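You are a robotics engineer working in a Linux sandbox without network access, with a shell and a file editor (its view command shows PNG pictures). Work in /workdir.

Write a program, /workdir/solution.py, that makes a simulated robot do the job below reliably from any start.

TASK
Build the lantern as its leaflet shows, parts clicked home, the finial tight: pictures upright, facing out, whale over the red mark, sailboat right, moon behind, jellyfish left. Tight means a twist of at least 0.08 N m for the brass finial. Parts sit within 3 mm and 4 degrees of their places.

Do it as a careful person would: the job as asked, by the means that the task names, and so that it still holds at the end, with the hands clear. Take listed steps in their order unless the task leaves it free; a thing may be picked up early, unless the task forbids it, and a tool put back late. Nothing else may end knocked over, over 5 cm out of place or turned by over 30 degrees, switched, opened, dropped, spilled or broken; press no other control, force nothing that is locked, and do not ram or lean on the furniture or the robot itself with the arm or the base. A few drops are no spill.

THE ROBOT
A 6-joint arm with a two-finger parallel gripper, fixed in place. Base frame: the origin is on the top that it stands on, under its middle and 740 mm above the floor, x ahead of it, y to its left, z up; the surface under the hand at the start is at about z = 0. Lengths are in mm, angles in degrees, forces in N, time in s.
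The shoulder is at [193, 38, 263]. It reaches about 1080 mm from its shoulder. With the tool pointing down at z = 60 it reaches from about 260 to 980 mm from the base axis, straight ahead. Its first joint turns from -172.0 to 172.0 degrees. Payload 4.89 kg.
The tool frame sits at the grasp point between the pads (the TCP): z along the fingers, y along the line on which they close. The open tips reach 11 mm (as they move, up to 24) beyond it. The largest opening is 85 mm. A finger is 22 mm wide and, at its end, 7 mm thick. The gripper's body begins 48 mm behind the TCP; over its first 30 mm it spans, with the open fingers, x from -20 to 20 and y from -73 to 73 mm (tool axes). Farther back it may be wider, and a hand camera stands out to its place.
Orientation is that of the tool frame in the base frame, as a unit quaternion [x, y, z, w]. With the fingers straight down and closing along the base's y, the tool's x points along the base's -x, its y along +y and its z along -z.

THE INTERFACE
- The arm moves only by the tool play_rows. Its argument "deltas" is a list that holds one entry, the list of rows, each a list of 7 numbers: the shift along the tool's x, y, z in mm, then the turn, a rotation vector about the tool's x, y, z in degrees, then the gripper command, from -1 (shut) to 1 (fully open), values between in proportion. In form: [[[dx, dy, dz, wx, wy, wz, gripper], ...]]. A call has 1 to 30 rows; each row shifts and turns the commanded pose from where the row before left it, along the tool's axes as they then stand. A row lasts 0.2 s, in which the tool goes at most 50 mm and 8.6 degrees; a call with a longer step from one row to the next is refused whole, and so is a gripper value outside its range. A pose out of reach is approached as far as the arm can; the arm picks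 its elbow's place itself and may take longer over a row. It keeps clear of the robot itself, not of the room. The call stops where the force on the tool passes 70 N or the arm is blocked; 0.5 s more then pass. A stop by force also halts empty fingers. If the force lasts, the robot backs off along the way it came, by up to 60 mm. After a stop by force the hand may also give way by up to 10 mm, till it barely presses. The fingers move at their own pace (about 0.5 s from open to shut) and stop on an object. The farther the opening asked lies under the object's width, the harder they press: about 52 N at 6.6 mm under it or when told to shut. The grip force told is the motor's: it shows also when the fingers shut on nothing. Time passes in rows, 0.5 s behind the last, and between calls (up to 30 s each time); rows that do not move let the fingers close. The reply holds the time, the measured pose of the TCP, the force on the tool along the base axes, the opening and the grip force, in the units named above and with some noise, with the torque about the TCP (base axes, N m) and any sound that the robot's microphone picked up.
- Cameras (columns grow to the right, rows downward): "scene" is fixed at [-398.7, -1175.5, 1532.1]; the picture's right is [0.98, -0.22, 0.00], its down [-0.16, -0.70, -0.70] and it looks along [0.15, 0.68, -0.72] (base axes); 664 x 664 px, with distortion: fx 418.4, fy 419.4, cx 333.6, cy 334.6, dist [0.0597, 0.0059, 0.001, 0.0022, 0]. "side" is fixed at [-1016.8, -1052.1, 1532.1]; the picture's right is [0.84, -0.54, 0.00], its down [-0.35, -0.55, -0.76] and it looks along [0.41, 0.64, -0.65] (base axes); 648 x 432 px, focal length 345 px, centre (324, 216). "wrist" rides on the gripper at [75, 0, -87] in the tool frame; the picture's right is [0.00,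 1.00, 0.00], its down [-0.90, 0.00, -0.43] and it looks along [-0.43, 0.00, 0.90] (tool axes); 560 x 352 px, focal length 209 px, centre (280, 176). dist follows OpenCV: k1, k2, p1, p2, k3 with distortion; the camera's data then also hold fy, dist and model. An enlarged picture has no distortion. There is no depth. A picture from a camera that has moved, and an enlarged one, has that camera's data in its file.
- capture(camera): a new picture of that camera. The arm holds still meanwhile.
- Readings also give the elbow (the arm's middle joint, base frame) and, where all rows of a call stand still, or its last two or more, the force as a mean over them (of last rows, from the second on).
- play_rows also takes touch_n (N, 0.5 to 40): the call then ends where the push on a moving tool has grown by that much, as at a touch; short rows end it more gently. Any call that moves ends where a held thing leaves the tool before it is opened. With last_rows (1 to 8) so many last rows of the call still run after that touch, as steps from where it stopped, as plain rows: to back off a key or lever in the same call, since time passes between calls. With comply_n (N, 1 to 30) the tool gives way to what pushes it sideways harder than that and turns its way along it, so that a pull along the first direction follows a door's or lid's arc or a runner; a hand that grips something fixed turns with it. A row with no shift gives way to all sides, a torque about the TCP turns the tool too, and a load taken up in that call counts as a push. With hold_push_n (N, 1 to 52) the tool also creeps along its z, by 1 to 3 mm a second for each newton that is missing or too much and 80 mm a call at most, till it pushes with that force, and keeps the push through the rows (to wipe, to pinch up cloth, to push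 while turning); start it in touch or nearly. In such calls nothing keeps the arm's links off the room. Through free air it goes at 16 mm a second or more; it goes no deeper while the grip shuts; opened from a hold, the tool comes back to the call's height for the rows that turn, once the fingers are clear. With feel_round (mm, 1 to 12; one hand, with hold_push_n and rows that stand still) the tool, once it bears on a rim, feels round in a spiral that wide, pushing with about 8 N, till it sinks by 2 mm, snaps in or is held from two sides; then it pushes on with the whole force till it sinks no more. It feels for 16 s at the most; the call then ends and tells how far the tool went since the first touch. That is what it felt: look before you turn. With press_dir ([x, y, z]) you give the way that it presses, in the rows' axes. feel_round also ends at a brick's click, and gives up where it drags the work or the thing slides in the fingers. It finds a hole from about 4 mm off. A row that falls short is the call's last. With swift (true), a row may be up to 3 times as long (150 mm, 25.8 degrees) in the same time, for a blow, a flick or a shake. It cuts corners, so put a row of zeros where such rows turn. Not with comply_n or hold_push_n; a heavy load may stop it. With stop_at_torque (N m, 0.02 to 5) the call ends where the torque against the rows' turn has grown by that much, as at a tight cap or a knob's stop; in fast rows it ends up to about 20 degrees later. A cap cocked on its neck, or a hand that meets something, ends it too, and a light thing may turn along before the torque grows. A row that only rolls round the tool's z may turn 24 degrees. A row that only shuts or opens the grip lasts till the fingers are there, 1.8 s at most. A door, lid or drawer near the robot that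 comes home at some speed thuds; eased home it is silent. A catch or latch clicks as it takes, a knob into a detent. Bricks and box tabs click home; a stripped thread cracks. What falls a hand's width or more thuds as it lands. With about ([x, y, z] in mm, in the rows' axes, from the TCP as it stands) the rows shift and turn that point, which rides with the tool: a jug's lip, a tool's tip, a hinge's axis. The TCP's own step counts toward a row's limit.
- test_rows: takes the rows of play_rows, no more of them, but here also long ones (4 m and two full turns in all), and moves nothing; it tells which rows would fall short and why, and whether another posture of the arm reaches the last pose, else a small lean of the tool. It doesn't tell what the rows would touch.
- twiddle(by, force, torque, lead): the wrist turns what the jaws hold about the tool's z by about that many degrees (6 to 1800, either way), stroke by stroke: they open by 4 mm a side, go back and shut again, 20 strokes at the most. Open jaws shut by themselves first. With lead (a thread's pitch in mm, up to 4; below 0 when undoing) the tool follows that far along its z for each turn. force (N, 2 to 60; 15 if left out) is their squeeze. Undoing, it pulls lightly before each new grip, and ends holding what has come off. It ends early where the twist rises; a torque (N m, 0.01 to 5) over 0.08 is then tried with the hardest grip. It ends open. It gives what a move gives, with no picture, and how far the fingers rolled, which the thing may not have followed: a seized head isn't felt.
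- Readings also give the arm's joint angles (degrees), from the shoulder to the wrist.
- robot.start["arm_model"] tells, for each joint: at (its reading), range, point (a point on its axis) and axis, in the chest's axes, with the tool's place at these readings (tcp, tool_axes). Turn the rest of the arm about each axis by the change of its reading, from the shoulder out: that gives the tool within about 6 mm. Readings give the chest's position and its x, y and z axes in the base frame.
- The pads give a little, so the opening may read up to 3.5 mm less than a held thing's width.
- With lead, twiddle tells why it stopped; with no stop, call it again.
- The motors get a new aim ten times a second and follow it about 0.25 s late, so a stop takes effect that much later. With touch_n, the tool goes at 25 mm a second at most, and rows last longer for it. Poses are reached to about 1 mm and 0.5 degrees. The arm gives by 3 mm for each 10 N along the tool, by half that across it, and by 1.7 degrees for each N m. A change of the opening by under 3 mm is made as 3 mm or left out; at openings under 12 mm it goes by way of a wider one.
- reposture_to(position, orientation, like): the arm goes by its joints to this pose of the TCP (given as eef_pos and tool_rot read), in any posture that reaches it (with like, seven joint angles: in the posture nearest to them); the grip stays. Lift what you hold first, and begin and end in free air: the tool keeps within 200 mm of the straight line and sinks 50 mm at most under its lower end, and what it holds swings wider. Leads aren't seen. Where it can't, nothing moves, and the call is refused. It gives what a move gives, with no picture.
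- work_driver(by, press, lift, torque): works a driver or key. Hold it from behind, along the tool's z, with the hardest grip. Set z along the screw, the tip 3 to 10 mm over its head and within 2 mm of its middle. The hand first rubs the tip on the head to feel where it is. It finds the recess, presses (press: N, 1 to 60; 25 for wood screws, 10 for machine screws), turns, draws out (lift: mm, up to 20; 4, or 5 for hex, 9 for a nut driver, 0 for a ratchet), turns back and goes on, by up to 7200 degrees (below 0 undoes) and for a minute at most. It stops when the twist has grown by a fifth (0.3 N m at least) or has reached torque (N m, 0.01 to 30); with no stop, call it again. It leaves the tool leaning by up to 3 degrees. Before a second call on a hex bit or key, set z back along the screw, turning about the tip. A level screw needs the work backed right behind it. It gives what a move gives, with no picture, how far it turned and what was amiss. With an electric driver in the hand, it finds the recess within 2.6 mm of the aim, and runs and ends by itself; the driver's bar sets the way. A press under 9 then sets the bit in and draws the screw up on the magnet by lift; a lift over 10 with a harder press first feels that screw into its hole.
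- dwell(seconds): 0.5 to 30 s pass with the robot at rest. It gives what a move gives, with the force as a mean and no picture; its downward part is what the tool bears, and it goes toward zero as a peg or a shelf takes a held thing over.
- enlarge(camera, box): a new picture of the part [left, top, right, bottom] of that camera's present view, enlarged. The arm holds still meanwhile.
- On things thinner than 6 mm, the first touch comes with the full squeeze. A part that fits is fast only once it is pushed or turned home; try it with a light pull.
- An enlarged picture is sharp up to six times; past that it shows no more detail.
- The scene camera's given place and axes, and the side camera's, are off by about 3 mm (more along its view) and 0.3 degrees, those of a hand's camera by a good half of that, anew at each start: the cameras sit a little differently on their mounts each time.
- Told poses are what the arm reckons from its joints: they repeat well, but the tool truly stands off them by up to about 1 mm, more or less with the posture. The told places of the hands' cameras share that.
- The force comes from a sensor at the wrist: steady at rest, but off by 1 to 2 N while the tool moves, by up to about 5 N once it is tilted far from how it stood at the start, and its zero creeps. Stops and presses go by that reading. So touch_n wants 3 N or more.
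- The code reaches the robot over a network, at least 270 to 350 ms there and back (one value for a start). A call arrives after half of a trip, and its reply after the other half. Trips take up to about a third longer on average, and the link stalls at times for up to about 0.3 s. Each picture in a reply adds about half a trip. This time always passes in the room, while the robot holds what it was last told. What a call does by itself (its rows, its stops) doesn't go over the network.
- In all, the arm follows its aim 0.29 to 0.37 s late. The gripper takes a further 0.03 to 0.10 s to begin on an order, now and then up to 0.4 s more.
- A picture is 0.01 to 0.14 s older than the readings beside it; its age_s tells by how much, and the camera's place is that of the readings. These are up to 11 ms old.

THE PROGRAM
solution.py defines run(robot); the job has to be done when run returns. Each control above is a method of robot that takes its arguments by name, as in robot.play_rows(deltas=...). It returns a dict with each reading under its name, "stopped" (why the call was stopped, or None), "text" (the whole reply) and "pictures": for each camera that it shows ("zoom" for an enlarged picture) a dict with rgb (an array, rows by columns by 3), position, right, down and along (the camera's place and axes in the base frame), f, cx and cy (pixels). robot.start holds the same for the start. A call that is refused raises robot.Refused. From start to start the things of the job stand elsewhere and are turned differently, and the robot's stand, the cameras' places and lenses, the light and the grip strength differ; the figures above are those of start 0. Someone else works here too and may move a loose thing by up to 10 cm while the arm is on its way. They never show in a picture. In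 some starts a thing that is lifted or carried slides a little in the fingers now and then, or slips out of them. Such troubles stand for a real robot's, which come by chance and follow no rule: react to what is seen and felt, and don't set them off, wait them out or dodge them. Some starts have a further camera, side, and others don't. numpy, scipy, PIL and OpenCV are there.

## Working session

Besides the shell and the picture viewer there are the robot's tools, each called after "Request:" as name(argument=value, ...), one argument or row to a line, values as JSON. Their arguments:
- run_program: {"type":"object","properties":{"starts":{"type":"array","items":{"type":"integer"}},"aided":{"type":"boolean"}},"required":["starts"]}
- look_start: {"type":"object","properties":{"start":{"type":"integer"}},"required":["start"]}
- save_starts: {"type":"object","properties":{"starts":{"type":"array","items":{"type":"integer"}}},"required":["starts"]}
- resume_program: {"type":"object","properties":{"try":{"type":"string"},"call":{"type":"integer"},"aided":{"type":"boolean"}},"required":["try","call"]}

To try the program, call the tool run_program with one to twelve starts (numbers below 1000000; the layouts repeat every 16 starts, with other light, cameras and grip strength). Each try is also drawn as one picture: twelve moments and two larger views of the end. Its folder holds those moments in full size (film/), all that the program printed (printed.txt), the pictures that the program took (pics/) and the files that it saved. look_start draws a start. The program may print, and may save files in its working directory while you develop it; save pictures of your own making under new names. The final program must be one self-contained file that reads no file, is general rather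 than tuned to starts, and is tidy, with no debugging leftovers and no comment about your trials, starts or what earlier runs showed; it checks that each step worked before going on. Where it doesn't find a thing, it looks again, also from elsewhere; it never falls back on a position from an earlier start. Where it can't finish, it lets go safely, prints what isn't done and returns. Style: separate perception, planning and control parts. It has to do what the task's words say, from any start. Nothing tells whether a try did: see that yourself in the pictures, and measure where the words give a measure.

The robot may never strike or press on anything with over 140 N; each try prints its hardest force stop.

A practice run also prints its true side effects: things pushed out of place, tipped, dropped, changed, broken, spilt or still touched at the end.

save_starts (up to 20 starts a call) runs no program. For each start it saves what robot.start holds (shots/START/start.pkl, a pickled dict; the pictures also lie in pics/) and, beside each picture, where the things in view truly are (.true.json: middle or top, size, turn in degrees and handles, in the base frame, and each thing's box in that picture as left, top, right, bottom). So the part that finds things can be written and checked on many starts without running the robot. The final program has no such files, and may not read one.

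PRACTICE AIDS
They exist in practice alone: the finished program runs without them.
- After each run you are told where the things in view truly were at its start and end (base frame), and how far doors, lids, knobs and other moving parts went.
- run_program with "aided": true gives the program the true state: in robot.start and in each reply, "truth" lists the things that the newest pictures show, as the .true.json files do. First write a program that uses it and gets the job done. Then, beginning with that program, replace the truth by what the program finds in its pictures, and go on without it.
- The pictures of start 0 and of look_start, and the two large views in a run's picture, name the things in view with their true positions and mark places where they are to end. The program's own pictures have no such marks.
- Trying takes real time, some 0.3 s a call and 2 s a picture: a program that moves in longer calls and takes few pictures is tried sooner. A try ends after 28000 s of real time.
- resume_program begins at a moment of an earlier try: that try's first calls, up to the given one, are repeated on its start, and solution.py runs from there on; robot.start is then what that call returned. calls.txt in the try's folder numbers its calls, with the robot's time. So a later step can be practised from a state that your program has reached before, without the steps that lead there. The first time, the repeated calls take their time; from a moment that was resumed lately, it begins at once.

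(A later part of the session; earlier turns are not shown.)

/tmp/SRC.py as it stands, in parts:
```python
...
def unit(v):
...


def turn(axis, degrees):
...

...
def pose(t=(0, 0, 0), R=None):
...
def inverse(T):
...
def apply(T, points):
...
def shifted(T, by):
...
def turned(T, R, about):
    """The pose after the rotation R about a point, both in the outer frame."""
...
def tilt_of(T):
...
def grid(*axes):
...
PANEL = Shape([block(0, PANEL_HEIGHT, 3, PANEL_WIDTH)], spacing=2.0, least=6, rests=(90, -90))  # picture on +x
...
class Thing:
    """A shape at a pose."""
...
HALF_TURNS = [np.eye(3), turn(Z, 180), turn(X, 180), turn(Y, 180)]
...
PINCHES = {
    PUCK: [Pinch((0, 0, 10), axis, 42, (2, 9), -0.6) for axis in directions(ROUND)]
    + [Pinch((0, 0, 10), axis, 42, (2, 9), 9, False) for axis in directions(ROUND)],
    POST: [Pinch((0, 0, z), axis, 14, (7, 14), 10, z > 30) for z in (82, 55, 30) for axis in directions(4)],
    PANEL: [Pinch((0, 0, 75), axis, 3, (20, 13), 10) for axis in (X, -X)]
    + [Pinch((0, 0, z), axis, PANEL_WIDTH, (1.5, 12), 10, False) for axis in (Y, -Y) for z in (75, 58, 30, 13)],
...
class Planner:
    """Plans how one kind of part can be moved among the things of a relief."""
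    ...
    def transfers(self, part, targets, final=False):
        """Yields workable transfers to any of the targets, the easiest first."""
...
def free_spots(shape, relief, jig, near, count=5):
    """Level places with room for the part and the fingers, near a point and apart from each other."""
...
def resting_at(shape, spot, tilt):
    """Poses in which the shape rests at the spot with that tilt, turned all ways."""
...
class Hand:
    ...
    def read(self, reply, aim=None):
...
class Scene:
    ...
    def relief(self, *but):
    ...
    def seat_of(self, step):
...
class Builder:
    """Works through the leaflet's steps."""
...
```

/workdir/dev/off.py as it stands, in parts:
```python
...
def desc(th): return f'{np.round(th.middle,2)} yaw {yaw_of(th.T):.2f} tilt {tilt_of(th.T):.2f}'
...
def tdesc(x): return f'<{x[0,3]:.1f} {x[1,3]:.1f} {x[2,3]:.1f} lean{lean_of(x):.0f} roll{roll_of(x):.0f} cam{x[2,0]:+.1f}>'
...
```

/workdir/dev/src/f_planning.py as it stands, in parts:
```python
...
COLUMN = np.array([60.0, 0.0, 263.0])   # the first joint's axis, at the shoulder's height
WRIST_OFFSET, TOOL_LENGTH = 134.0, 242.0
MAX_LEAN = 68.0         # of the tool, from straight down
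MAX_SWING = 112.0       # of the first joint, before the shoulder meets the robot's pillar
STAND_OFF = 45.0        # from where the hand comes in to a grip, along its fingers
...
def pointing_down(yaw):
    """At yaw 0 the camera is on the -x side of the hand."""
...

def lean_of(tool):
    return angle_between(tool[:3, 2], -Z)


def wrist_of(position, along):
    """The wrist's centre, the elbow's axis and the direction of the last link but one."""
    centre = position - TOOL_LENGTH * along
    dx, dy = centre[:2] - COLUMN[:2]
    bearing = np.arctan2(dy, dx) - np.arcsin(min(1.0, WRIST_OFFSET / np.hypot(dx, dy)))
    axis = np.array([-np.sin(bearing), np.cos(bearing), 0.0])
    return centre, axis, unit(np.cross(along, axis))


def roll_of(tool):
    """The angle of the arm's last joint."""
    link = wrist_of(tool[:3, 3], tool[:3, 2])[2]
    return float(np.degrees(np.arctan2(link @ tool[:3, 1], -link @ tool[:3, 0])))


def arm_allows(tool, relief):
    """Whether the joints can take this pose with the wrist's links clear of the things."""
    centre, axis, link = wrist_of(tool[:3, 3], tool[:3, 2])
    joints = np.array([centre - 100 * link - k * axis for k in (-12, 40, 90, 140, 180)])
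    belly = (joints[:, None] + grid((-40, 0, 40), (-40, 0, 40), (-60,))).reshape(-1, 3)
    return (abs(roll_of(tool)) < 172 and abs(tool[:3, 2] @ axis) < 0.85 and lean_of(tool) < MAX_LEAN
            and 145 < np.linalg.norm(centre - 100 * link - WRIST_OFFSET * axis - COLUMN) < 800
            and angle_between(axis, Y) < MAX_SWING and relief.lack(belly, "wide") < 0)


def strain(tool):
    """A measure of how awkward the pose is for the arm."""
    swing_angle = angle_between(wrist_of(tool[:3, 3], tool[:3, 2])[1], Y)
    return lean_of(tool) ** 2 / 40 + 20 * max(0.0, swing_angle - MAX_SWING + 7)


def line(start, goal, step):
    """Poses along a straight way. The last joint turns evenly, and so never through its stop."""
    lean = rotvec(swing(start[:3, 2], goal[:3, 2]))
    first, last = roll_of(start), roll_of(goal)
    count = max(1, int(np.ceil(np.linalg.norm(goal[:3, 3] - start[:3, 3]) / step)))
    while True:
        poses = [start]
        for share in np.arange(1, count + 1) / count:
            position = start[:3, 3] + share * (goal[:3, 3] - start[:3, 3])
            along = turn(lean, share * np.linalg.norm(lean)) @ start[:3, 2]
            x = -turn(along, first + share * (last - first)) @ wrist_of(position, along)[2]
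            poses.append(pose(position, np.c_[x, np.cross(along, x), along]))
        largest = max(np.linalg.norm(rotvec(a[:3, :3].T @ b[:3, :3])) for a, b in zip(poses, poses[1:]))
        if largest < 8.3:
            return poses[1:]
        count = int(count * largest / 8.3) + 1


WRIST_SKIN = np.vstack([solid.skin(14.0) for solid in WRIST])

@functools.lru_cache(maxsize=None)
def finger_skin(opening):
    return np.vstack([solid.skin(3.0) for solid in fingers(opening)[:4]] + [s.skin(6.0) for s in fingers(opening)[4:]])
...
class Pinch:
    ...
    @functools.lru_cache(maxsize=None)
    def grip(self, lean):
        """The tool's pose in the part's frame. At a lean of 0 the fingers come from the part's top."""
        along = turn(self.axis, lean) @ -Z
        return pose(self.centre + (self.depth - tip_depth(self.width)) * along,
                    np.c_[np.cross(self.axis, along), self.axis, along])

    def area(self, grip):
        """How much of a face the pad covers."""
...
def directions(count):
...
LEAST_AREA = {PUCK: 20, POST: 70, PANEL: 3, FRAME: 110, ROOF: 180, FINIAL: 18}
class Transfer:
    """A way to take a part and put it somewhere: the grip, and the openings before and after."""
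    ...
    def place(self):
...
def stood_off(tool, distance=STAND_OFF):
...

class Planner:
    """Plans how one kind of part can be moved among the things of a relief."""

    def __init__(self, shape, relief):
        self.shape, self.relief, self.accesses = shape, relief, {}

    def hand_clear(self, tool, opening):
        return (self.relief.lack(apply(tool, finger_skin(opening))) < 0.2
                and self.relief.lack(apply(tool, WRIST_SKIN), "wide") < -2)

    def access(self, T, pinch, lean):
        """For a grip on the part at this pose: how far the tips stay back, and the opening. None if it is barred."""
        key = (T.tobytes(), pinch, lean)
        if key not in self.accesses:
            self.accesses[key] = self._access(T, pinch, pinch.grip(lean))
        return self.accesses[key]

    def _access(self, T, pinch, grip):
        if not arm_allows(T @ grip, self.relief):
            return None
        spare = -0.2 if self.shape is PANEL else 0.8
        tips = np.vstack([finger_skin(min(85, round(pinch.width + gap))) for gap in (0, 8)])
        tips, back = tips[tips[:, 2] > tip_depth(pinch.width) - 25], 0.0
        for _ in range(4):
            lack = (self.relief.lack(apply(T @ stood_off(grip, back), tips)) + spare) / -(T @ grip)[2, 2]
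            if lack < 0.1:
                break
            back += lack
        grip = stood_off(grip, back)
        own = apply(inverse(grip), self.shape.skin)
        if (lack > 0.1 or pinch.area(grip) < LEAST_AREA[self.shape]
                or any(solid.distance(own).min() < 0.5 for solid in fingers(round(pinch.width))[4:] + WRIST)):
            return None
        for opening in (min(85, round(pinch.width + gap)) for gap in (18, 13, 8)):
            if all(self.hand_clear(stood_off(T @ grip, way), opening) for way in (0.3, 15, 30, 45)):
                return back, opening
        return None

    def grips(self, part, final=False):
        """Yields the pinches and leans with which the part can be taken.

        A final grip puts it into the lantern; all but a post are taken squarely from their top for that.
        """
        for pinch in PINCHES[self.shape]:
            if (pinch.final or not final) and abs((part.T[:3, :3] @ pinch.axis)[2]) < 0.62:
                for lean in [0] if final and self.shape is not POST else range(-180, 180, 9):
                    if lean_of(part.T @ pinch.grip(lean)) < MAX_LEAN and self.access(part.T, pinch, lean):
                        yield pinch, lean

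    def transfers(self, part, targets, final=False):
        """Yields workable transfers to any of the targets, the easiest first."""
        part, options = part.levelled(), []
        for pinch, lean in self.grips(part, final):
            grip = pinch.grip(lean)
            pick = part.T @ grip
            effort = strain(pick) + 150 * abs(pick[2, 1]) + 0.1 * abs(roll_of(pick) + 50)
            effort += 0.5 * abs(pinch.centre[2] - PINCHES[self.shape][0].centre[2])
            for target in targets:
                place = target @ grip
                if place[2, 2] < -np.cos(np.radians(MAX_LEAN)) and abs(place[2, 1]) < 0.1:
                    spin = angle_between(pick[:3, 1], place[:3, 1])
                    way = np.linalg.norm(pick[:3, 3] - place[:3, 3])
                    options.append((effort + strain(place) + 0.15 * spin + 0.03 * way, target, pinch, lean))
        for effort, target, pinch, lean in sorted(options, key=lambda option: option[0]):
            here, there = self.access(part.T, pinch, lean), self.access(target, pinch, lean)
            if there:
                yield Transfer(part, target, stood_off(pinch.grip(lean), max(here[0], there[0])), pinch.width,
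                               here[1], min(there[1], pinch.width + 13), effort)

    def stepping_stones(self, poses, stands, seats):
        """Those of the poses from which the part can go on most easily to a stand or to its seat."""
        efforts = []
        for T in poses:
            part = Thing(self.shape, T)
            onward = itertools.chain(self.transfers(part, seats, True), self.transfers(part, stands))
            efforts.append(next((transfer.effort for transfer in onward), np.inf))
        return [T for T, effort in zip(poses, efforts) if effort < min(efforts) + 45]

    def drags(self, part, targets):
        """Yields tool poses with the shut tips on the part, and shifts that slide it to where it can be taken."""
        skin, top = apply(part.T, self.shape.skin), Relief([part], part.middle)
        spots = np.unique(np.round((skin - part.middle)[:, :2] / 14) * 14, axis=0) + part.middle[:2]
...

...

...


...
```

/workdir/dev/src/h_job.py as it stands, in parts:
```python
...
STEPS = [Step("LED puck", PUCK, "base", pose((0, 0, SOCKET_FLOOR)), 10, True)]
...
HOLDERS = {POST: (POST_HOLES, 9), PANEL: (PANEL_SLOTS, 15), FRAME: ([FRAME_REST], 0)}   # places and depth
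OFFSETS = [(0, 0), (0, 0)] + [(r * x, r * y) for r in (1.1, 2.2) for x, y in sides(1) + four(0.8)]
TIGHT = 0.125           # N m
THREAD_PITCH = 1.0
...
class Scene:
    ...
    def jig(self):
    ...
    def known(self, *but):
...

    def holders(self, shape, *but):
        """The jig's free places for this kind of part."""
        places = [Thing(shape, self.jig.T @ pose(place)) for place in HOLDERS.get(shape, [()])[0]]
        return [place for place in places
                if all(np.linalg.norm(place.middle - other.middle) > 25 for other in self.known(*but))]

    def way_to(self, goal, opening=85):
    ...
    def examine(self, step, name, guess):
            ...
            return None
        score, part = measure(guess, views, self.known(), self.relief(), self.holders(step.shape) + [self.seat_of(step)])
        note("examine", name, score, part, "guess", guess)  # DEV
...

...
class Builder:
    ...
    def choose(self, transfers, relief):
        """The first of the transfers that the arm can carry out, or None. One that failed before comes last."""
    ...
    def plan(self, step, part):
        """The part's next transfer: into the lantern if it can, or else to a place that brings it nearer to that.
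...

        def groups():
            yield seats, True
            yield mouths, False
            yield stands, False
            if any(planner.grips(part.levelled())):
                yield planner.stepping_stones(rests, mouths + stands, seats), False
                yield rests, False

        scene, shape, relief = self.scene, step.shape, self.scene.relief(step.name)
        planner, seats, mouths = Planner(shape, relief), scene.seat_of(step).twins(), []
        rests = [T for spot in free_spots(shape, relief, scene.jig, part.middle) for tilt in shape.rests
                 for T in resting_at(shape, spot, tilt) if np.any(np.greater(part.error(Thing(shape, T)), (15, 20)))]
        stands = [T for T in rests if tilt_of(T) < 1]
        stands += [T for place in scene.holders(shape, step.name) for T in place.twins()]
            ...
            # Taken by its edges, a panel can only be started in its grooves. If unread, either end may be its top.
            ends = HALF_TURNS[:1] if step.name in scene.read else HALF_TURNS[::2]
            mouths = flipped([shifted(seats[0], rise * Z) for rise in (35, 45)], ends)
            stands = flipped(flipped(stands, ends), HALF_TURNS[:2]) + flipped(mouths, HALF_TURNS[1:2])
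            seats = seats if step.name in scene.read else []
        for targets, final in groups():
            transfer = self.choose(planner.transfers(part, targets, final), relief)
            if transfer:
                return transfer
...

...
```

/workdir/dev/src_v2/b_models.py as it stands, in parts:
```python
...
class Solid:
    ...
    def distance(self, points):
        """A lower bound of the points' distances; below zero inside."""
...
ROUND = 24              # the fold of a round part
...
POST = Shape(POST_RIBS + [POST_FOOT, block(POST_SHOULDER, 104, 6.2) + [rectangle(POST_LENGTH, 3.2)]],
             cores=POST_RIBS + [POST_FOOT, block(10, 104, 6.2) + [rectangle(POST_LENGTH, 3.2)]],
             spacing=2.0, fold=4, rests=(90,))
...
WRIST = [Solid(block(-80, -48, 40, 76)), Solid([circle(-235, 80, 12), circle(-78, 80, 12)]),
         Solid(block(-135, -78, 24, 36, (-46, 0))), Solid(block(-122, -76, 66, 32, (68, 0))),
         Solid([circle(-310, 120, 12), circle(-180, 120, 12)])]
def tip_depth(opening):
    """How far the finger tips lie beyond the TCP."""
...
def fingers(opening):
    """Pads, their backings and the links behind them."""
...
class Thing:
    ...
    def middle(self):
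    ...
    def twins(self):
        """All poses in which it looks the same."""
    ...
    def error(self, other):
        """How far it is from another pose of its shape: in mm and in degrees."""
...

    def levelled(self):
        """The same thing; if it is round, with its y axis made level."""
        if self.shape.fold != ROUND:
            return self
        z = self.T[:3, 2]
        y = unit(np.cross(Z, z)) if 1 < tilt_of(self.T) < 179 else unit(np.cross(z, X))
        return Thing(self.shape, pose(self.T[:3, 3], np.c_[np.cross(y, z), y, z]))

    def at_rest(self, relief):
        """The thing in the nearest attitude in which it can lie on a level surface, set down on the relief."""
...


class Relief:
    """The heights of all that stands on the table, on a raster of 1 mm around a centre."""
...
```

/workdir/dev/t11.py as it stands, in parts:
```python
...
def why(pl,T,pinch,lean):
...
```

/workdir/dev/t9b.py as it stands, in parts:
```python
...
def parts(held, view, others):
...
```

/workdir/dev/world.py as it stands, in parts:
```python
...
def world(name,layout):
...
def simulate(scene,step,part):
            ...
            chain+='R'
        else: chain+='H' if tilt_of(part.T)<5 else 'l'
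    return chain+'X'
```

```bash
cd /workdir/dev; cat > t13.py <<'EOF'
__name__='x'
exec(open('/workdir/dev/t11.py').read())
nm='moon panel'
scene,step=world(nm,0); relief=scene.relief(nm); pl=Planner(PANEL,relief)
seat=scene.seat_of(step).T
def flipped(poses, flips): return [T @ turned(np.eye(4), R, PANEL.middle) for T in poses for R in flips]
mouths=[shifted(seat,r*Z) for r in (35,45)]
spots=free_spots(PANEL,relief,scene.jig,np.array([196,-602,0])); print(spots)
for spot in spots:
  for tilt in (90,-90):
    s=''
    for T in resting_at(PANEL,spot,tilt):
        a=next(pl.transfers(Thing(PANEL,T),mouths),None); b=next(pl.transfers(Thing(PANEL,T),flipped(mouths,HALF_TURNS[1:2])),None)
        s+=' %4s/%-4s'%(a and int(a.effort) or '-',b and int(b.effort) or '-')
    print(spot,tilt,s)
T=resting_at(PANEL,spots[0],90)[0]
for T in resting_at(PANEL,spots[1],90):
    print(np.round(T[:3,2],1),*['|'+''.join(why(pl,T,pinch,l) for l in range(-180,180,9)).strip() for pinch in PINCHES[PANEL][2:] if pinch.centre[2]>70])
EOF
timeout 300 python3 t13.py
```

```text
[array([ 205., -610.,    9.]), array([ 285., -880.,    0.]), array([ 195., -880.,    0.]), array([ 115., -880.,    0.]), array([ 365., -880.,    0.])]
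[ 205. -610.    9.] 90     -/-       -/-       -/-       -/-       -/-       -/-     152/-     142/-       -/-     130/-       -/-     124/-   
[ 205. -610.    9.] -90     -/152     -/142     -/-       -/130     -/-       -/124     -/-       -/-       -/-       -/-       -/-       -/-   
[ 285. -880.    0.] 90     -/-       -/-     135/-       -/-     155/-     156/-     149/-       -/-       -/-       -/-       -/-       -/-   
[ 285. -880.    0.] -90     -/149     -/-       -/-       -/-       -/-       -/-       -/-       -/-       -/135     -/-       -/155     -/156 
[ 195. -880.    0.] 90     -/-     128/-     142/-       -/-       -/-     150/-     150/-       -/-       -/-       -/-       -/-       -/-   
[ 195. -880.    0.] -90     -/150     -/-       -/-       -/-       -/-       -/-       -/-       -/128     -/142     -/-       -/-       -/150 
[ 115. -880.    0.] 90   130/-     138/-       -/-       -/-     146/-     161/-     168/-       -/-       -/-       -/-       -/-       -/-   
[ 115. -880.    0.] -90     -/168     -/-       -/-       -/-       -/-       -/-       -/130     -/138     -/-       -/-       -/146     -/161 
[ 365. -880.    0.] 90     -/-       -/-       -/-       -/-     156/-     140/-     148/-       -/-       -/-       -/-       -/-       -/-   
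[ 365. -880.    0.] -90     -/148     -/-       -/-       -/-       -/-       -/-       -/-       -/-       -/-       -/-       -/156     -/140 
[1. 0. 0.] |wWW####dddddddd |dddddddd####ffw
[0.9 0.5 0. ] |ddddddd###bbbbw |wbbbbWW#ddddddd
[0.5 0.9 0. ] |ddddddd#####bbb |bbbW####ddddddd
[0. 1. 0.] |rrrrrrrrrrrrrrr |bbWW####ddddddd
[-0.5  0.9  0. ] |ddddddd#####WWb |bWWWW###ddddddd
[-0.9  0.5  0. ] |ddddddd#####Wbb |bbWWW###ddddddd
[-1.  0.  0.] |wdddddd#####ffw |wWW#####ddddddw
[-0.9 -0.5  0. ] |wbbW###dddddddd |dddddddd###Wbbw
[-0.5 -0.9  0. ] |bbb####dddddddd |dddddddd####bbb
[-0. -1.  0.] |bbbW###dddddddd |rrrrrrrrrrrrrrr
[ 0.5 -0.9  0. ] |bbb####dddddddd |dddddddd####bbb
[ 0.9 -0.5  0. ] |bbW####dddddddd |dddddddd####fbb
```

```bash
cd /workdir/dev; python3 - <<'EOF'
s=open('src/f_planning.py').read()
i=s.index('def lean_of('); j=s.index('def line(')
s=s[:i]+'''def lean_of(tool):
    return np.degrees(np.arccos(np.clip(-tool[..., 2, 2], -1, 1)))


def wrist_of(position, along):
    """The wrist's centre, the elbow's axis and the direction of the last link but one."""
    centre = position - TOOL_LENGTH * along
    dx, dy = centre[..., 0] - COLUMN[0], centre[..., 1] - COLUMN[1]
    bearing = np.arctan2(dy, dx) - np.arcsin(np.minimum(1.0, WRIST_OFFSET / np.hypot(dx, dy)))
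    axis = np.stack([-np.sin(bearing), np.cos(bearing), 0 * bearing], -1)
    return centre, axis, unit(np.cross(along, axis))


def roll_of(tool):
    """The angle of the arm's last joint."""
    link = wrist_of(tool[..., :3, 3], tool[..., :3, 2])[2]
    return np.degrees(np.arctan2((link * tool[..., :3, 1]).sum(-1), -(link * tool[..., :3, 0]).sum(-1)))


def strain(tool):
    """How awkward a pose (or each of many) is for the arm; infinite if the joints can't take it."""
    centre, axis, link = wrist_of(tool[..., :3, 3], tool[..., :3, 2])
    lean, swung = lean_of(tool), np.degrees(np.arccos(axis[..., 1]))
    stretch = np.linalg.norm(centre - 100 * link - WRIST_OFFSET * axis - COLUMN, axis=-1)
    possible = ((np.abs(roll_of(tool)) < 172) & (np.abs((tool[..., :3, 2] * axis).sum(-1)) < 0.85)
                & (lean < MAX_LEAN) & (swung < MAX_SWING) & (stretch > 145) & (stretch < 800))
    return np.where(possible, lean ** 2 / 40 + 20 * np.maximum(0.0, swung - MAX_SWING + 7), np.inf)


def links_clear(tool, relief):
    """Whether the wrist's links stay clear of the things."""
    centre, axis, link = wrist_of(tool[:3, 3], tool[:3, 2])
    joints = np.array([centre - 100 * link - k * axis for k in (-12, 40, 90, 140, 180)])
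    return relief.lack(joints[:, None] + grid((-40, 0, 40), (-40, 0, 40), (-60,)), "wide").max() < 0


'''+s[j:]
s=s.replace('''    @functools.lru_cache(maxsize=None)
    def grip(self, lean):''','''    def grip(self, lean):''')
i=s.index('class Planner:')
s=s[:i]+'''class Planner:
    """Plans how one kind of part can be moved among the things of a relief."""

    def __init__(self, shape, relief):
        self.shape, self.relief, self.accesses = shape, relief, {}
        kinds = list(itertools.product(PINCHES[shape], range(-180, 180, 9)))
        self.pinches = [pinch for pinch, _ in kinds]
        self.grips = np.array([pinch.grip(lean) for pinch, lean in kinds])
        self.dislike = np.array([0.5 * abs(pinch.centre[2] - self.pinches[0].centre[2]) for pinch in self.pinches])
        # A final grip puts the part into its seat. All but a post are taken squarely from their top for that.
        self.final = np.array([pinch.final and (lean == 0 or shape is POST) for pinch, lean in kinds])

    def hand_clear(self, tool, opening):
        return (self.relief.lack(apply(tool, WRIST_SKIN), "wide") < -2
                and self.relief.lack(apply(tool, finger_skin(opening))) < 0.2)

    def access(self, T, k):
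        """For grip k on the part at this pose: how far the tips stay back, and the opening. None if it is barred."""
        key = (T.tobytes(), k)
        if key not in self.accesses:
            tool = T @ self.grips[k]
            self.accesses[key] = self._access(T, self.pinches[k], self.grips[k]) if links_clear(tool, self.relief) else None
        return self.accesses[key]

    def _access(self, T, pinch, grip):
        spare = -0.2 if self.shape is PANEL else 0.8
        tips = np.vstack([finger_skin(min(85, round(pinch.width + gap))) for gap in (0, 8)])
        tips, back = tips[tips[:, 2] > tip_depth(pinch.width) - 25], 0.0
        for _ in range(4):
            lack = (self.relief.lack(apply(T @ stood_off(grip, back), tips)) + spare) / -(T @ grip)[2, 2]
            if lack < 0.1:
                break
            back += lack
        grip = stood_off(grip, back)
        if lack > 0.1 or pinch.area(grip) < LEAST_AREA[self.shape]:
            return None
        for opening in (min(85, round(pinch.width + gap)) for gap in (18, 13, 8)):
            if all(self.hand_clear(stood_off(T @ grip, way), opening) for way in (0.3, 15, 30, 45)):
                own = apply(inverse(grip), self.shape.skin)
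                fits = all(solid.distance(own).min() > 0.5 for solid in fingers(round(pinch.width))[4:] + WRIST)
                return (back, opening) if fits else None
        return None

    def pick_efforts(self, part):
        """The effort of each grip, things in the way aside."""
        picks = part.T @ self.grips
        cant = np.abs(picks[:, 2, 1])
        return np.where(cant < 0.62, strain(picks) + 150 * cant + 0.1 * np.abs(roll_of(picks) + 50) + self.dislike, np.inf)

    def freedom(self, part):
        """In how many ways the part can be gripped."""
        return sum(bool(self.access(part.T, k)) for k in np.flatnonzero(self.pick_efforts(part) < 150))

    def transfers(self, part, targets, final=False):
        """Yields workable transfers to any of the targets, the easiest first."""
        part = part.levelled()
        efforts = self.pick_efforts(part)
        usable = np.flatnonzero(np.isfinite(efforts) & (self.final | (not final)))
        if len(targets) > 50:
            usable = np.array([k for k in usable if self.access(part.T, k)], int)
        picks, places = part.T @ self.grips[usable], np.reshape(targets, (-1, 1, 4, 4)) @ self.grips[usable]
        spin = np.degrees(np.arccos(np.clip((picks[:, :3, 1] * places[..., :3, 1]).sum(-1), -1, 1)))
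        way = np.linalg.norm(picks[:, :3, 3] - places[..., :3, 3], axis=-1)
        efforts = efforts[usable] + strain(places) + 0.15 * spin + 0.03 * way
        options = np.argwhere(np.isfinite(efforts) & (np.abs(places[..., 2, 1]) < 0.1))
        for t, g in options[np.argsort(efforts[tuple(options.T)])]:
            k, width = usable[g], self.pinches[usable[g]].width
            there = self.access(targets[t], k)
            here = there and self.access(part.T, k)
            if here:
                yield Transfer(part, targets[t], stood_off(self.grips[k], max(here[0], there[0])), width,
                               here[1], min(there[1], width + 13), efforts[t, g])

    def detours(self, part, rests, stands, seats):
        """Transfers to resting places from which the part can go on to a stand or its seat, the easiest first.

        After them come those to where it can be gripped in the most ways.
        """
        firsts, plans = {}, []
        for transfer in self.transfers(part, rests):
            if firsts.setdefault(transfer.target.tobytes(), transfer) is transfer:
                there = Thing(self.shape, transfer.target)
                onward = next(itertools.chain(self.transfers(there, seats, True), self.transfers(there, stands)), None)
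                plans += [(transfer.effort + 2 * onward.effort, transfer)] if onward else []
            if len(plans) > 14 or len(firsts) > 150:
                break
        yield from (transfer for _, transfer in sorted(plans, key=lambda plan: plan[0]))
        yield from sorted(firsts.values(), key=lambda transfer: -self.freedom(Thing(self.shape, transfer.target)))

    def drags(self, part, rests):
        """Yields tool poses with the shut tips on the part, and shifts that slide it to where it can be taken."""
        def clear(tool):
            return strain(tool) < 60 and links_clear(tool, self.relief) and self.hand_clear(tool, 0)

        skin, top = apply(part.T, self.shape.skin), Relief([part], part.middle)
        spots = np.unique(np.round((skin - part.middle)[:, :2] / 14) * 14, axis=0) + part.middle[:2]
        spots = [spot for spot in spots if top.lack(np.array([[*spot, 0.0]]), "inner") > 0]
        tips = finger_skin(0)[finger_skin(0)[:, 2] > tip_depth(0) - 8]
        tools = [pose((*spot, 0), turn(axis, lean) @ pointing_down(yaw)) for spot in spots for yaw in range(0, 360, 45)
                 for axis, lean in [(X, 0)] + [(axis, 25) for axis in directions(4)]]
        tools = [stood_off(tool, tip_depth(0)) for tool in tools]
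        tools = [shifted(tool, top.lack(apply(tool, tips), "exact") * Z) for tool in tools]
        tools.sort(key=lambda tool: strain(tool) + np.linalg.norm(apply(tool, tip_depth(0) * Z) - part.middle))
        tools = list(itertools.islice((tool for tool in tools if clear(tool) and clear(stood_off(tool))), 30))
        for shift in (way * direction for way in (25, 50, 80, 120, 170) for direction in directions(12)):
            sweep = np.linspace(0, 1, int(np.linalg.norm(shift) / 6) + 1)[1:, None] * shift
            if self.relief.lack(skin + sweep[:, None], "inner").max() < 1.0:
                tool = next((tool for tool in tools if all(clear(shifted(tool, by)) for by in sweep[::-3])), None)
                moved = Thing(self.shape, shifted(part.T, shift)).at_rest(self.relief).levelled()
                if tool is not None and self.freedom(moved) > 1 and any(self.transfers(moved, rests)):
                    yield tool, shift


def free_spots(shape, relief, jig, near, count):
    """Level places with room for the part, near a point and apart from each other."""
    size = 2 * int(max(0.7 * shape.radius, 24)) + 1
    kernel = np.ones((size, size), np.uint8)
    high, low = cv2.dilate(relief.exact, kernel), cv2.erode(relief.exact, kernel)
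    crowd = cv2.dilate(relief.exact, np.ones((size + 70, size + 70), np.uint8))
    spots = apply(jig.T, grid(np.arange(-150, 141, 10), np.arange(-370, 281, 10), [0]))
    x, y = np.round(spots[:, :2] - relief.origin).astype(int).T
    spots[:, 2] = high[x, y]
    effort = np.linalg.norm(spots - near, axis=1) + 2 * crowd[x, y]
    usable = (high[x, y] - low[x, y] < 0.5) & (high[x, y] < jig.T[2, 3] + 1)
    chosen = []
    for spot in spots[usable][np.argsort(effort[usable])]:
        if len(chosen) < count and all(np.linalg.norm(spot - other) > 55 for other in chosen):
            chosen.append(spot)
    return chosen


def resting_places(shape, relief, spots):
    """Poses in which the shape rests at one of the spots, turned all ways."""
    poses = []
    for spot, tilt, yaw in itertools.product(spots, shape.rests, range(0, 360, 30)):
        R = turn(Z, yaw) @ turn(Y, tilt)
        below = (shape.corners @ R.T)[:, 2].min()
        poses.append(pose(spot - (R @ shape.middle) * (1, 1, 0) - below * Z, R))
    return [T for T in poses if relief.lack(apply(T, shape.skin), "wide") < 0.5]
'''
open('src/f_planning.py','w').write(s)

s=open('src/b_models.py').read()
i=s.index('    def levelled(self):'); j=s.index('    def at_rest')
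s=s[:i]+'''    def levelled(self):
        """The same thing, turned about its axis so that its y axis is as level as can be."""
        if self.shape.fold != ROUND:
            return Thing(self.shape, min(self.twins(), key=lambda T: round(abs(T[2, 1]), 1)))
        z = self.T[:3, 2]
        y = unit(np.cross(Z, z)) if 1 < tilt_of(self.T) < 179 else unit(np.cross(z, X))
        return Thing(self.shape, pose(self.T[:3, 3], np.c_[np.cross(y, z), y, z]))

'''+s[j:]
open('src/b_models.py','w').write(s)

s=open('src/h_job.py').read()
s=s.replace('''        def groups():
            yield seats, True
            yield mouths, False
            yield stands, False
            if any(planner.grips(part.levelled())):
                yield planner.stepping_stones(rests, mouths + stands, seats), False
                yield rests, False

''','')
s=s.replace('''        rests = [T for spot in free_spots(shape, relief, scene.jig, part.middle) for tilt in shape.rests
                 for T in resting_at(shape, spot, tilt) if np.any(np.greater(part.error(Thing(shape, T)), (15, 20)))]
''','''        rests = resting_places(shape, relief, free_spots(shape, relief, scene.jig, part.middle, 10))
''')
s=s.replace('''        for targets, final in groups():
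            transfer = self.choose(planner.transfers(part, targets, final), relief)
            if transfer:''','''        for transfers in (planner.transfers(part, seats, True), planner.transfers(part, mouths),
                          planner.transfers(part, stands), planner.detours(part, rests, mouths + stands, seats)):
            transfer = self.choose(transfers, relief)
            if transfer:''')
open('src/h_job.py','w').write(s)
EOF
(timeout 550 python3 t10.py post 50 > /tmp/a0 2>&1 &  timeout 550 python3 t10.py panel 40 > /tmp/a1 2>&1; wait); cat /tmp/a0 /tmp/a1
```

```text
post 4 [ 119.26 -239.74    7.  ] yaw -113.74 tilt 90.00 ddddddX
post 1 [ 152.48 -333.47   16.  ] yaw 61.23 tilt 90.00 llllllX
post 2 [ 244.85 -300.37   16.  ] yaw -125.15 tilt 90.00 dlllllX
post 1 [ 378.97 -536.18   16.  ] yaw -81.52 tilt 90.00 X
post 2 [ 266.21 -358.45   16.  ] yaw -73.60 tilt 90.00 X
(np.int64(90), 'F') 18
(np.int64(90), 'HF') 1
(np.int64(90), 'X') 2
(np.int64(90), 'dF') 2
(np.int64(90), 'dddddF') 1
(np.int64(90), 'ddddddX') 1
(np.int64(90), 'ddddlF') 1
(np.int64(90), 'dlF') 4
(np.int64(90), 'dlllllX') 1
(np.int64(90), 'lF') 18
(np.int64(90), 'llllllX') 1
worst time 39.109623670578
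whale panel [  82.05 -336.41    1.5 ] yaw -7.82 tilt 90.00 llllllX
moon panel [ 192.18 -697.39   10.5 ] yaw 141.00 tilt 90.00 llllllX
moon panel [ 196.1  -602.06   10.5 ] yaw -20.28 tilt 90.00 llllllX
moon panel [  83.87 -510.19    1.5 ] yaw 65.78 tilt 90.00 llllllX
whale panel [ 156.64 -637.62   10.5 ] yaw 135.23 tilt 90.00 llllllX
whale panel [ 217.96 -620.9    10.5 ] yaw -8.55 tilt 90.00 llllllX
moon panel [  93.3  -468.36    1.5 ] yaw 66.18 tilt 90.00 llllllX
moon panel [  84.27 -437.77    1.5 ] yaw 35.04 tilt 90.00 llllllX
moon panel [  80.92 -329.67    1.5 ] yaw 2.60 tilt 90.00 llllllX
moon panel [ 197.65 -657.45   10.5 ] yaw 31.72 tilt 90.00 llllllX
jellyfish panel [  82.58 -211.27    1.5 ] yaw 53.75 tilt 90.00 X
moon panel [  89.43 -230.65    1.5 ] yaw 76.00 tilt 90.00 X
moon panel [ 197.94 -642.3    10.5 ] yaw -17.62 tilt 90.00 llllllX
moon panel [  89.76 -556.51    1.5 ] yaw 176.97 tilt 90.00 llllllX
moon panel [  97.31 -330.6     1.5 ] yaw 80.58 tilt 90.00 llllllX
whale panel [  90.62 -236.2     1.5 ] yaw 165.07 tilt 90.00 llllllX
moon panel [  95.96 -413.92    1.5 ] yaw 72.19 tilt 90.00 llllllX
whale panel [  85.97 -539.28    1.5 ] yaw -28.24 tilt 90.00 llllllX
moon panel [  84.46 -310.12    1.5 ] yaw -137.25 tilt 90.00 ddddddX
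moon panel [  95.27 -479.3     1.5 ] yaw 82.81 tilt 90.00 llllllX
whale panel [  91.04 -596.77    1.5 ] yaw 7.65 tilt 90.00 llllllX
moon panel [ 255.57 -287.38   10.5 ] yaw -94.74 tilt 90.00 dlllllX
whale panel [ 362.09 -200.63   10.5 ] yaw 91.22 tilt 90.00 llllllX
(np.int64(-90), 'F') 3
(np.int64(-90), 'X') 1
(np.int64(-90), 'lF') 7
(np.int64(-90), 'lRF') 1
(np.int64(-90), 'llllllX') 13
(np.int64(90), 'F') 1
(np.int64(90), 'X') 1
(np.int64(90), 'ddddddX') 1
(np.int64(90), 'dlF') 1
(np.int64(90), 'dlllllX') 1
(np.int64(90), 'lF') 4
(np.int64(90), 'llllllX') 6
worst time 24.135571479797363
```

```bash
cd /workdir/dev; cat > t13.py <<'EOF'
__name__='x'
exec(open('/workdir/dev/off.py').read())
exec(open('/workdir/dev/world.py').read())
def lying(shape,c,yaw,tilt):
    R=turn(Z,yaw)@turn(Y,tilt); return Thing(shape,pose(np.array(c)-R@shape.middle,R))
def trace(nm,part,layout=0,n=3):
    scene,step=world(nm,layout)
    b=Builder.__new__(Builder); b.scene=scene; b.hand=scene.hand; b.failed=[]
    orig=scene.hand.can_reach
    def cr(c):
        ok=orig(c)
        if not ok: print('      refused',[tdesc(t) for t in c if not orig([t])][:2])
        return ok
    scene.hand.can_reach=cr
    for _ in range(n):
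        scene.parts[nm]=part; w=b.plan(step,part)
        if w is None: print('  none'); break
        if isinstance(w,tuple): print('  drag',tdesc(w[0]),w[1].round()); part=Thing(part.shape,shifted(part.T,w[1])).at_rest(scene.relief(nm)); continue
        part=Thing(part.shape,w.target); print('  ->',desc(part),tdesc(w.pick),tdesc(w.place),int(w.effort))
        if part.middle[2]>50: break
trace('moon panel',lying(PANEL,[196.1,-602.06,10.5],-20.28,90),n=2)
trace('whale panel',lying(PANEL,[217.96,-620.9,10.5],-8.55,-90),n=2)
trace('post 4',lying(POST,[119.26,-239.74,7],-113.74,90),n=2)
EOF
timeout 300 python3 t13.py 2>&1 | cut -c1-200 | awk '!/refused/{n=0} /refused/{n++} n<4'
```

```text
      refused ['<223.1 -490.0 168.5 lean54 roll-121 cam-0.8>']
  -> [ 195.  -620.    10.5] yaw -30.00 tilt 90.00 <225.2 -612.8 23.3 lean0 roll-67 cam+0.0> <221.8 -635.5 23.3 lean0 roll-58 cam+0.0> 3
      refused ['<223.1 -490.0 168.5 lean54 roll-121 cam-0.8>']
  -> [ 195.  -620.    10.5] yaw -30.00 tilt 90.00 <221.8 -635.5 23.3 lean0 roll-58 cam+0.0> <221.8 -635.5 23.3 lean0 roll-58 cam+0.0> 0
  -> [  95.  -860.     1.5] yaw 0.00 tilt 90.00 <187.3 -616.3 23.3 lean0 roll-82 cam+0.0> <64.0 -860.0 14.3 lean0 roll-99 cam+0.0> 12
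  -> [ 195.  -620.    10.5] yaw 0.00 tilt 90.00 <64.0 -860.0 14.3 lean0 roll-99 cam+0.0> <164.0 -620.0 23.3 lean0 roll-93 cam+0.0> 12
      refused ['<87.3 -312.5 163.3 lean45 roll2 cam+0.7>', '<87.3 -312.5 57.4 lean45 roll2 cam+0.7>']
      refused ['<94.5 -296.1 164.5 lean54 roll1 cam+0.8>', '<94.5 -296.1 50.3 lean54 roll1 cam+0.8>']
      refused ['<87.3 -312.5 163.3 lean45 roll2 cam+0.7>', '<87.3 -312.5 57.4 lean45 roll2 cam+0.7>']
  drag <119.3 -249.9 38.7 lean25 roll-101 cam+0.0> [ 0. 25.  0.]
      refused ['<127.9 -195.1 155.5 lean45 roll20 cam-0.7>', '<127.9 -195.1 57.4 lean45 roll20 cam-0.7>']
      refused ['<139.6 -168.4 154.8 lean45 roll-145 cam+0.7>', '<139.6 -168.4 59.6 lean45 roll-145 cam+0.7>']
      refused ['<139.6 -168.4 156.4 lean45 roll35 cam-0.7>', '<139.6 -168.4 59.6 lean45 roll35 cam-0.7>']
  drag <119.3 -224.9 38.7 lean25 roll-102 cam+0.0> [13. 22.  0.]
```

```bash
cd /workdir/dev; python3 - <<'EOF'
s=open('src/f_planning.py').read()
s=s.replace("MAX_SWING = 112.0","MAX_SWING = 108.0").replace("20 * np.maximum(0.0, swung - MAX_SWING + 7)","10 * np.maximum(0.0, swung - MAX_SWING + 4)")
open('src/f_planning.py','w').write(s)
s=open('src/h_job.py').read()
s=s.replace('''    def holders(self, shape, *but):
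        """The jig's free places for this kind of part."""
        places = [Thing(shape, self.jig.T @ pose(place)) for place in HOLDERS.get(shape, [()])[0]]
        return [place for place in places
                if all(np.linalg.norm(place.middle - other.middle) > 25 for other in self.known(*but))]
''','''    def vacant(self, places, *but):
        return [place for place in places if all(other.shape is not place.shape or other.error(place)[0] > 25
                                                 for other in self.known(*but))]

    def holders(self, shape, *but):
        """The jig's free places for this kind of part."""
        return self.vacant([Thing(shape, self.jig.T @ pose(place)) for place in HOLDERS.get(shape, [()])[0]], *but)

    def seats(self, shape, *but):
        """The lantern's free places for this kind of part."""
        return self.vacant([self.seat_of(step) for step in STEPS if step.shape is shape], *but)
''')
s=s.replace('''            ends = HALF_TURNS[:1] if step.name in scene.read else HALF_TURNS[::2]
            mouths = flipped([shifted(seats[0], rise * Z) for rise in (35, 45)], ends)
            stands = flipped(flipped(stands, ends), HALF_TURNS[:2]) + flipped(mouths, HALF_TURNS[1:2])
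''','''            ends = HALF_TURNS[:1] if step.name in scene.read else HALF_TURNS[::2]
            mouths = flipped([shifted(seats[0], rise * Z) for rise in RISES], ends)
            stands += [shifted(bay.T, rise * Z) for bay in scene.seats(PANEL, step.name) for rise in RISES]
            stands = flipped(flipped(stands, ends), HALF_TURNS[:2])
''')
s=s.replace('''TIGHT = 0.125''','''RISES = (35, 45)        # how far above its seat a panel that is held by its edges is let go
TIGHT = 0.125''')
s=s.replace("self.holders(step.shape) + [self.seat_of(step)]","self.holders(step.shape) + self.seats(step.shape)")
open('src/h_job.py','w').write(s)
s=open('world.py').read()
s=s.replace("else: chain+='H' if tilt_of(part.T)<5 else 'l'","""elif part.shape is PANEL and part.middle[2]>80: part=Thing(PANEL,shifted(part.T,(71-part.middle[2])*Z)); chain+='B'
        else: chain+='H' if tilt_of(part.T)<5 else 'l'""")
open('world.py','w').write(s)
EOF
(timeout 550 python3 t10.py post 50 > /tmp/a0 2>&1 &  timeout 550 python3 t10.py panel 40 > /tmp/a1 2>&1; wait); cat /tmp/a0 /tmp/a1
```

```text
post 4 [ 119.26 -239.74    7.  ] yaw -113.74 tilt 90.00 ddddddX
post 1 [ 152.48 -333.47   16.  ] yaw 61.23 tilt 90.00 llllllX
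post 2 [ 244.85 -300.37   16.  ] yaw -125.15 tilt 90.00 dlllllX
post 1 [ 378.97 -536.18   16.  ] yaw -81.52 tilt 90.00 X
post 2 [ 266.21 -358.45   16.  ] yaw -73.60 tilt 90.00 X
(np.int64(90), 'F') 18
(np.int64(90), 'HF') 1
(np.int64(90), 'X') 2
(np.int64(90), 'dF') 2
(np.int64(90), 'dddddF') 1
(np.int64(90), 'ddddddX') 1
(np.int64(90), 'ddddlF') 1
(np.int64(90), 'dlF') 4
(np.int64(90), 'dlllllX') 1
(np.int64(90), 'lF') 18
(np.int64(90), 'llllllX') 1
worst time 29.324589490890503
jellyfish panel [  82.58 -211.27    1.5 ] yaw 53.75 tilt 90.00 X
moon panel [  89.43 -230.65    1.5 ] yaw 76.00 tilt 90.00 X
moon panel [  84.46 -310.12    1.5 ] yaw -137.25 tilt 90.00 ddddddX
(np.int64(-90), 'BF') 6
(np.int64(-90), 'F') 3
(np.int64(-90), 'X') 1
(np.int64(-90), 'lBF') 7
(np.int64(-90), 'lF') 7
(np.int64(-90), 'lRF') 1
(np.int64(90), 'BF') 3
(np.int64(90), 'F') 1
(np.int64(90), 'X') 1
(np.int64(90), 'ddddddX') 1
(np.int64(90), 'dlBF') 1
(np.int64(90), 'dlF') 1
(np.int64(90), 'lBF') 3
(np.int64(90), 'lF') 4
worst time 27.362292051315308
```

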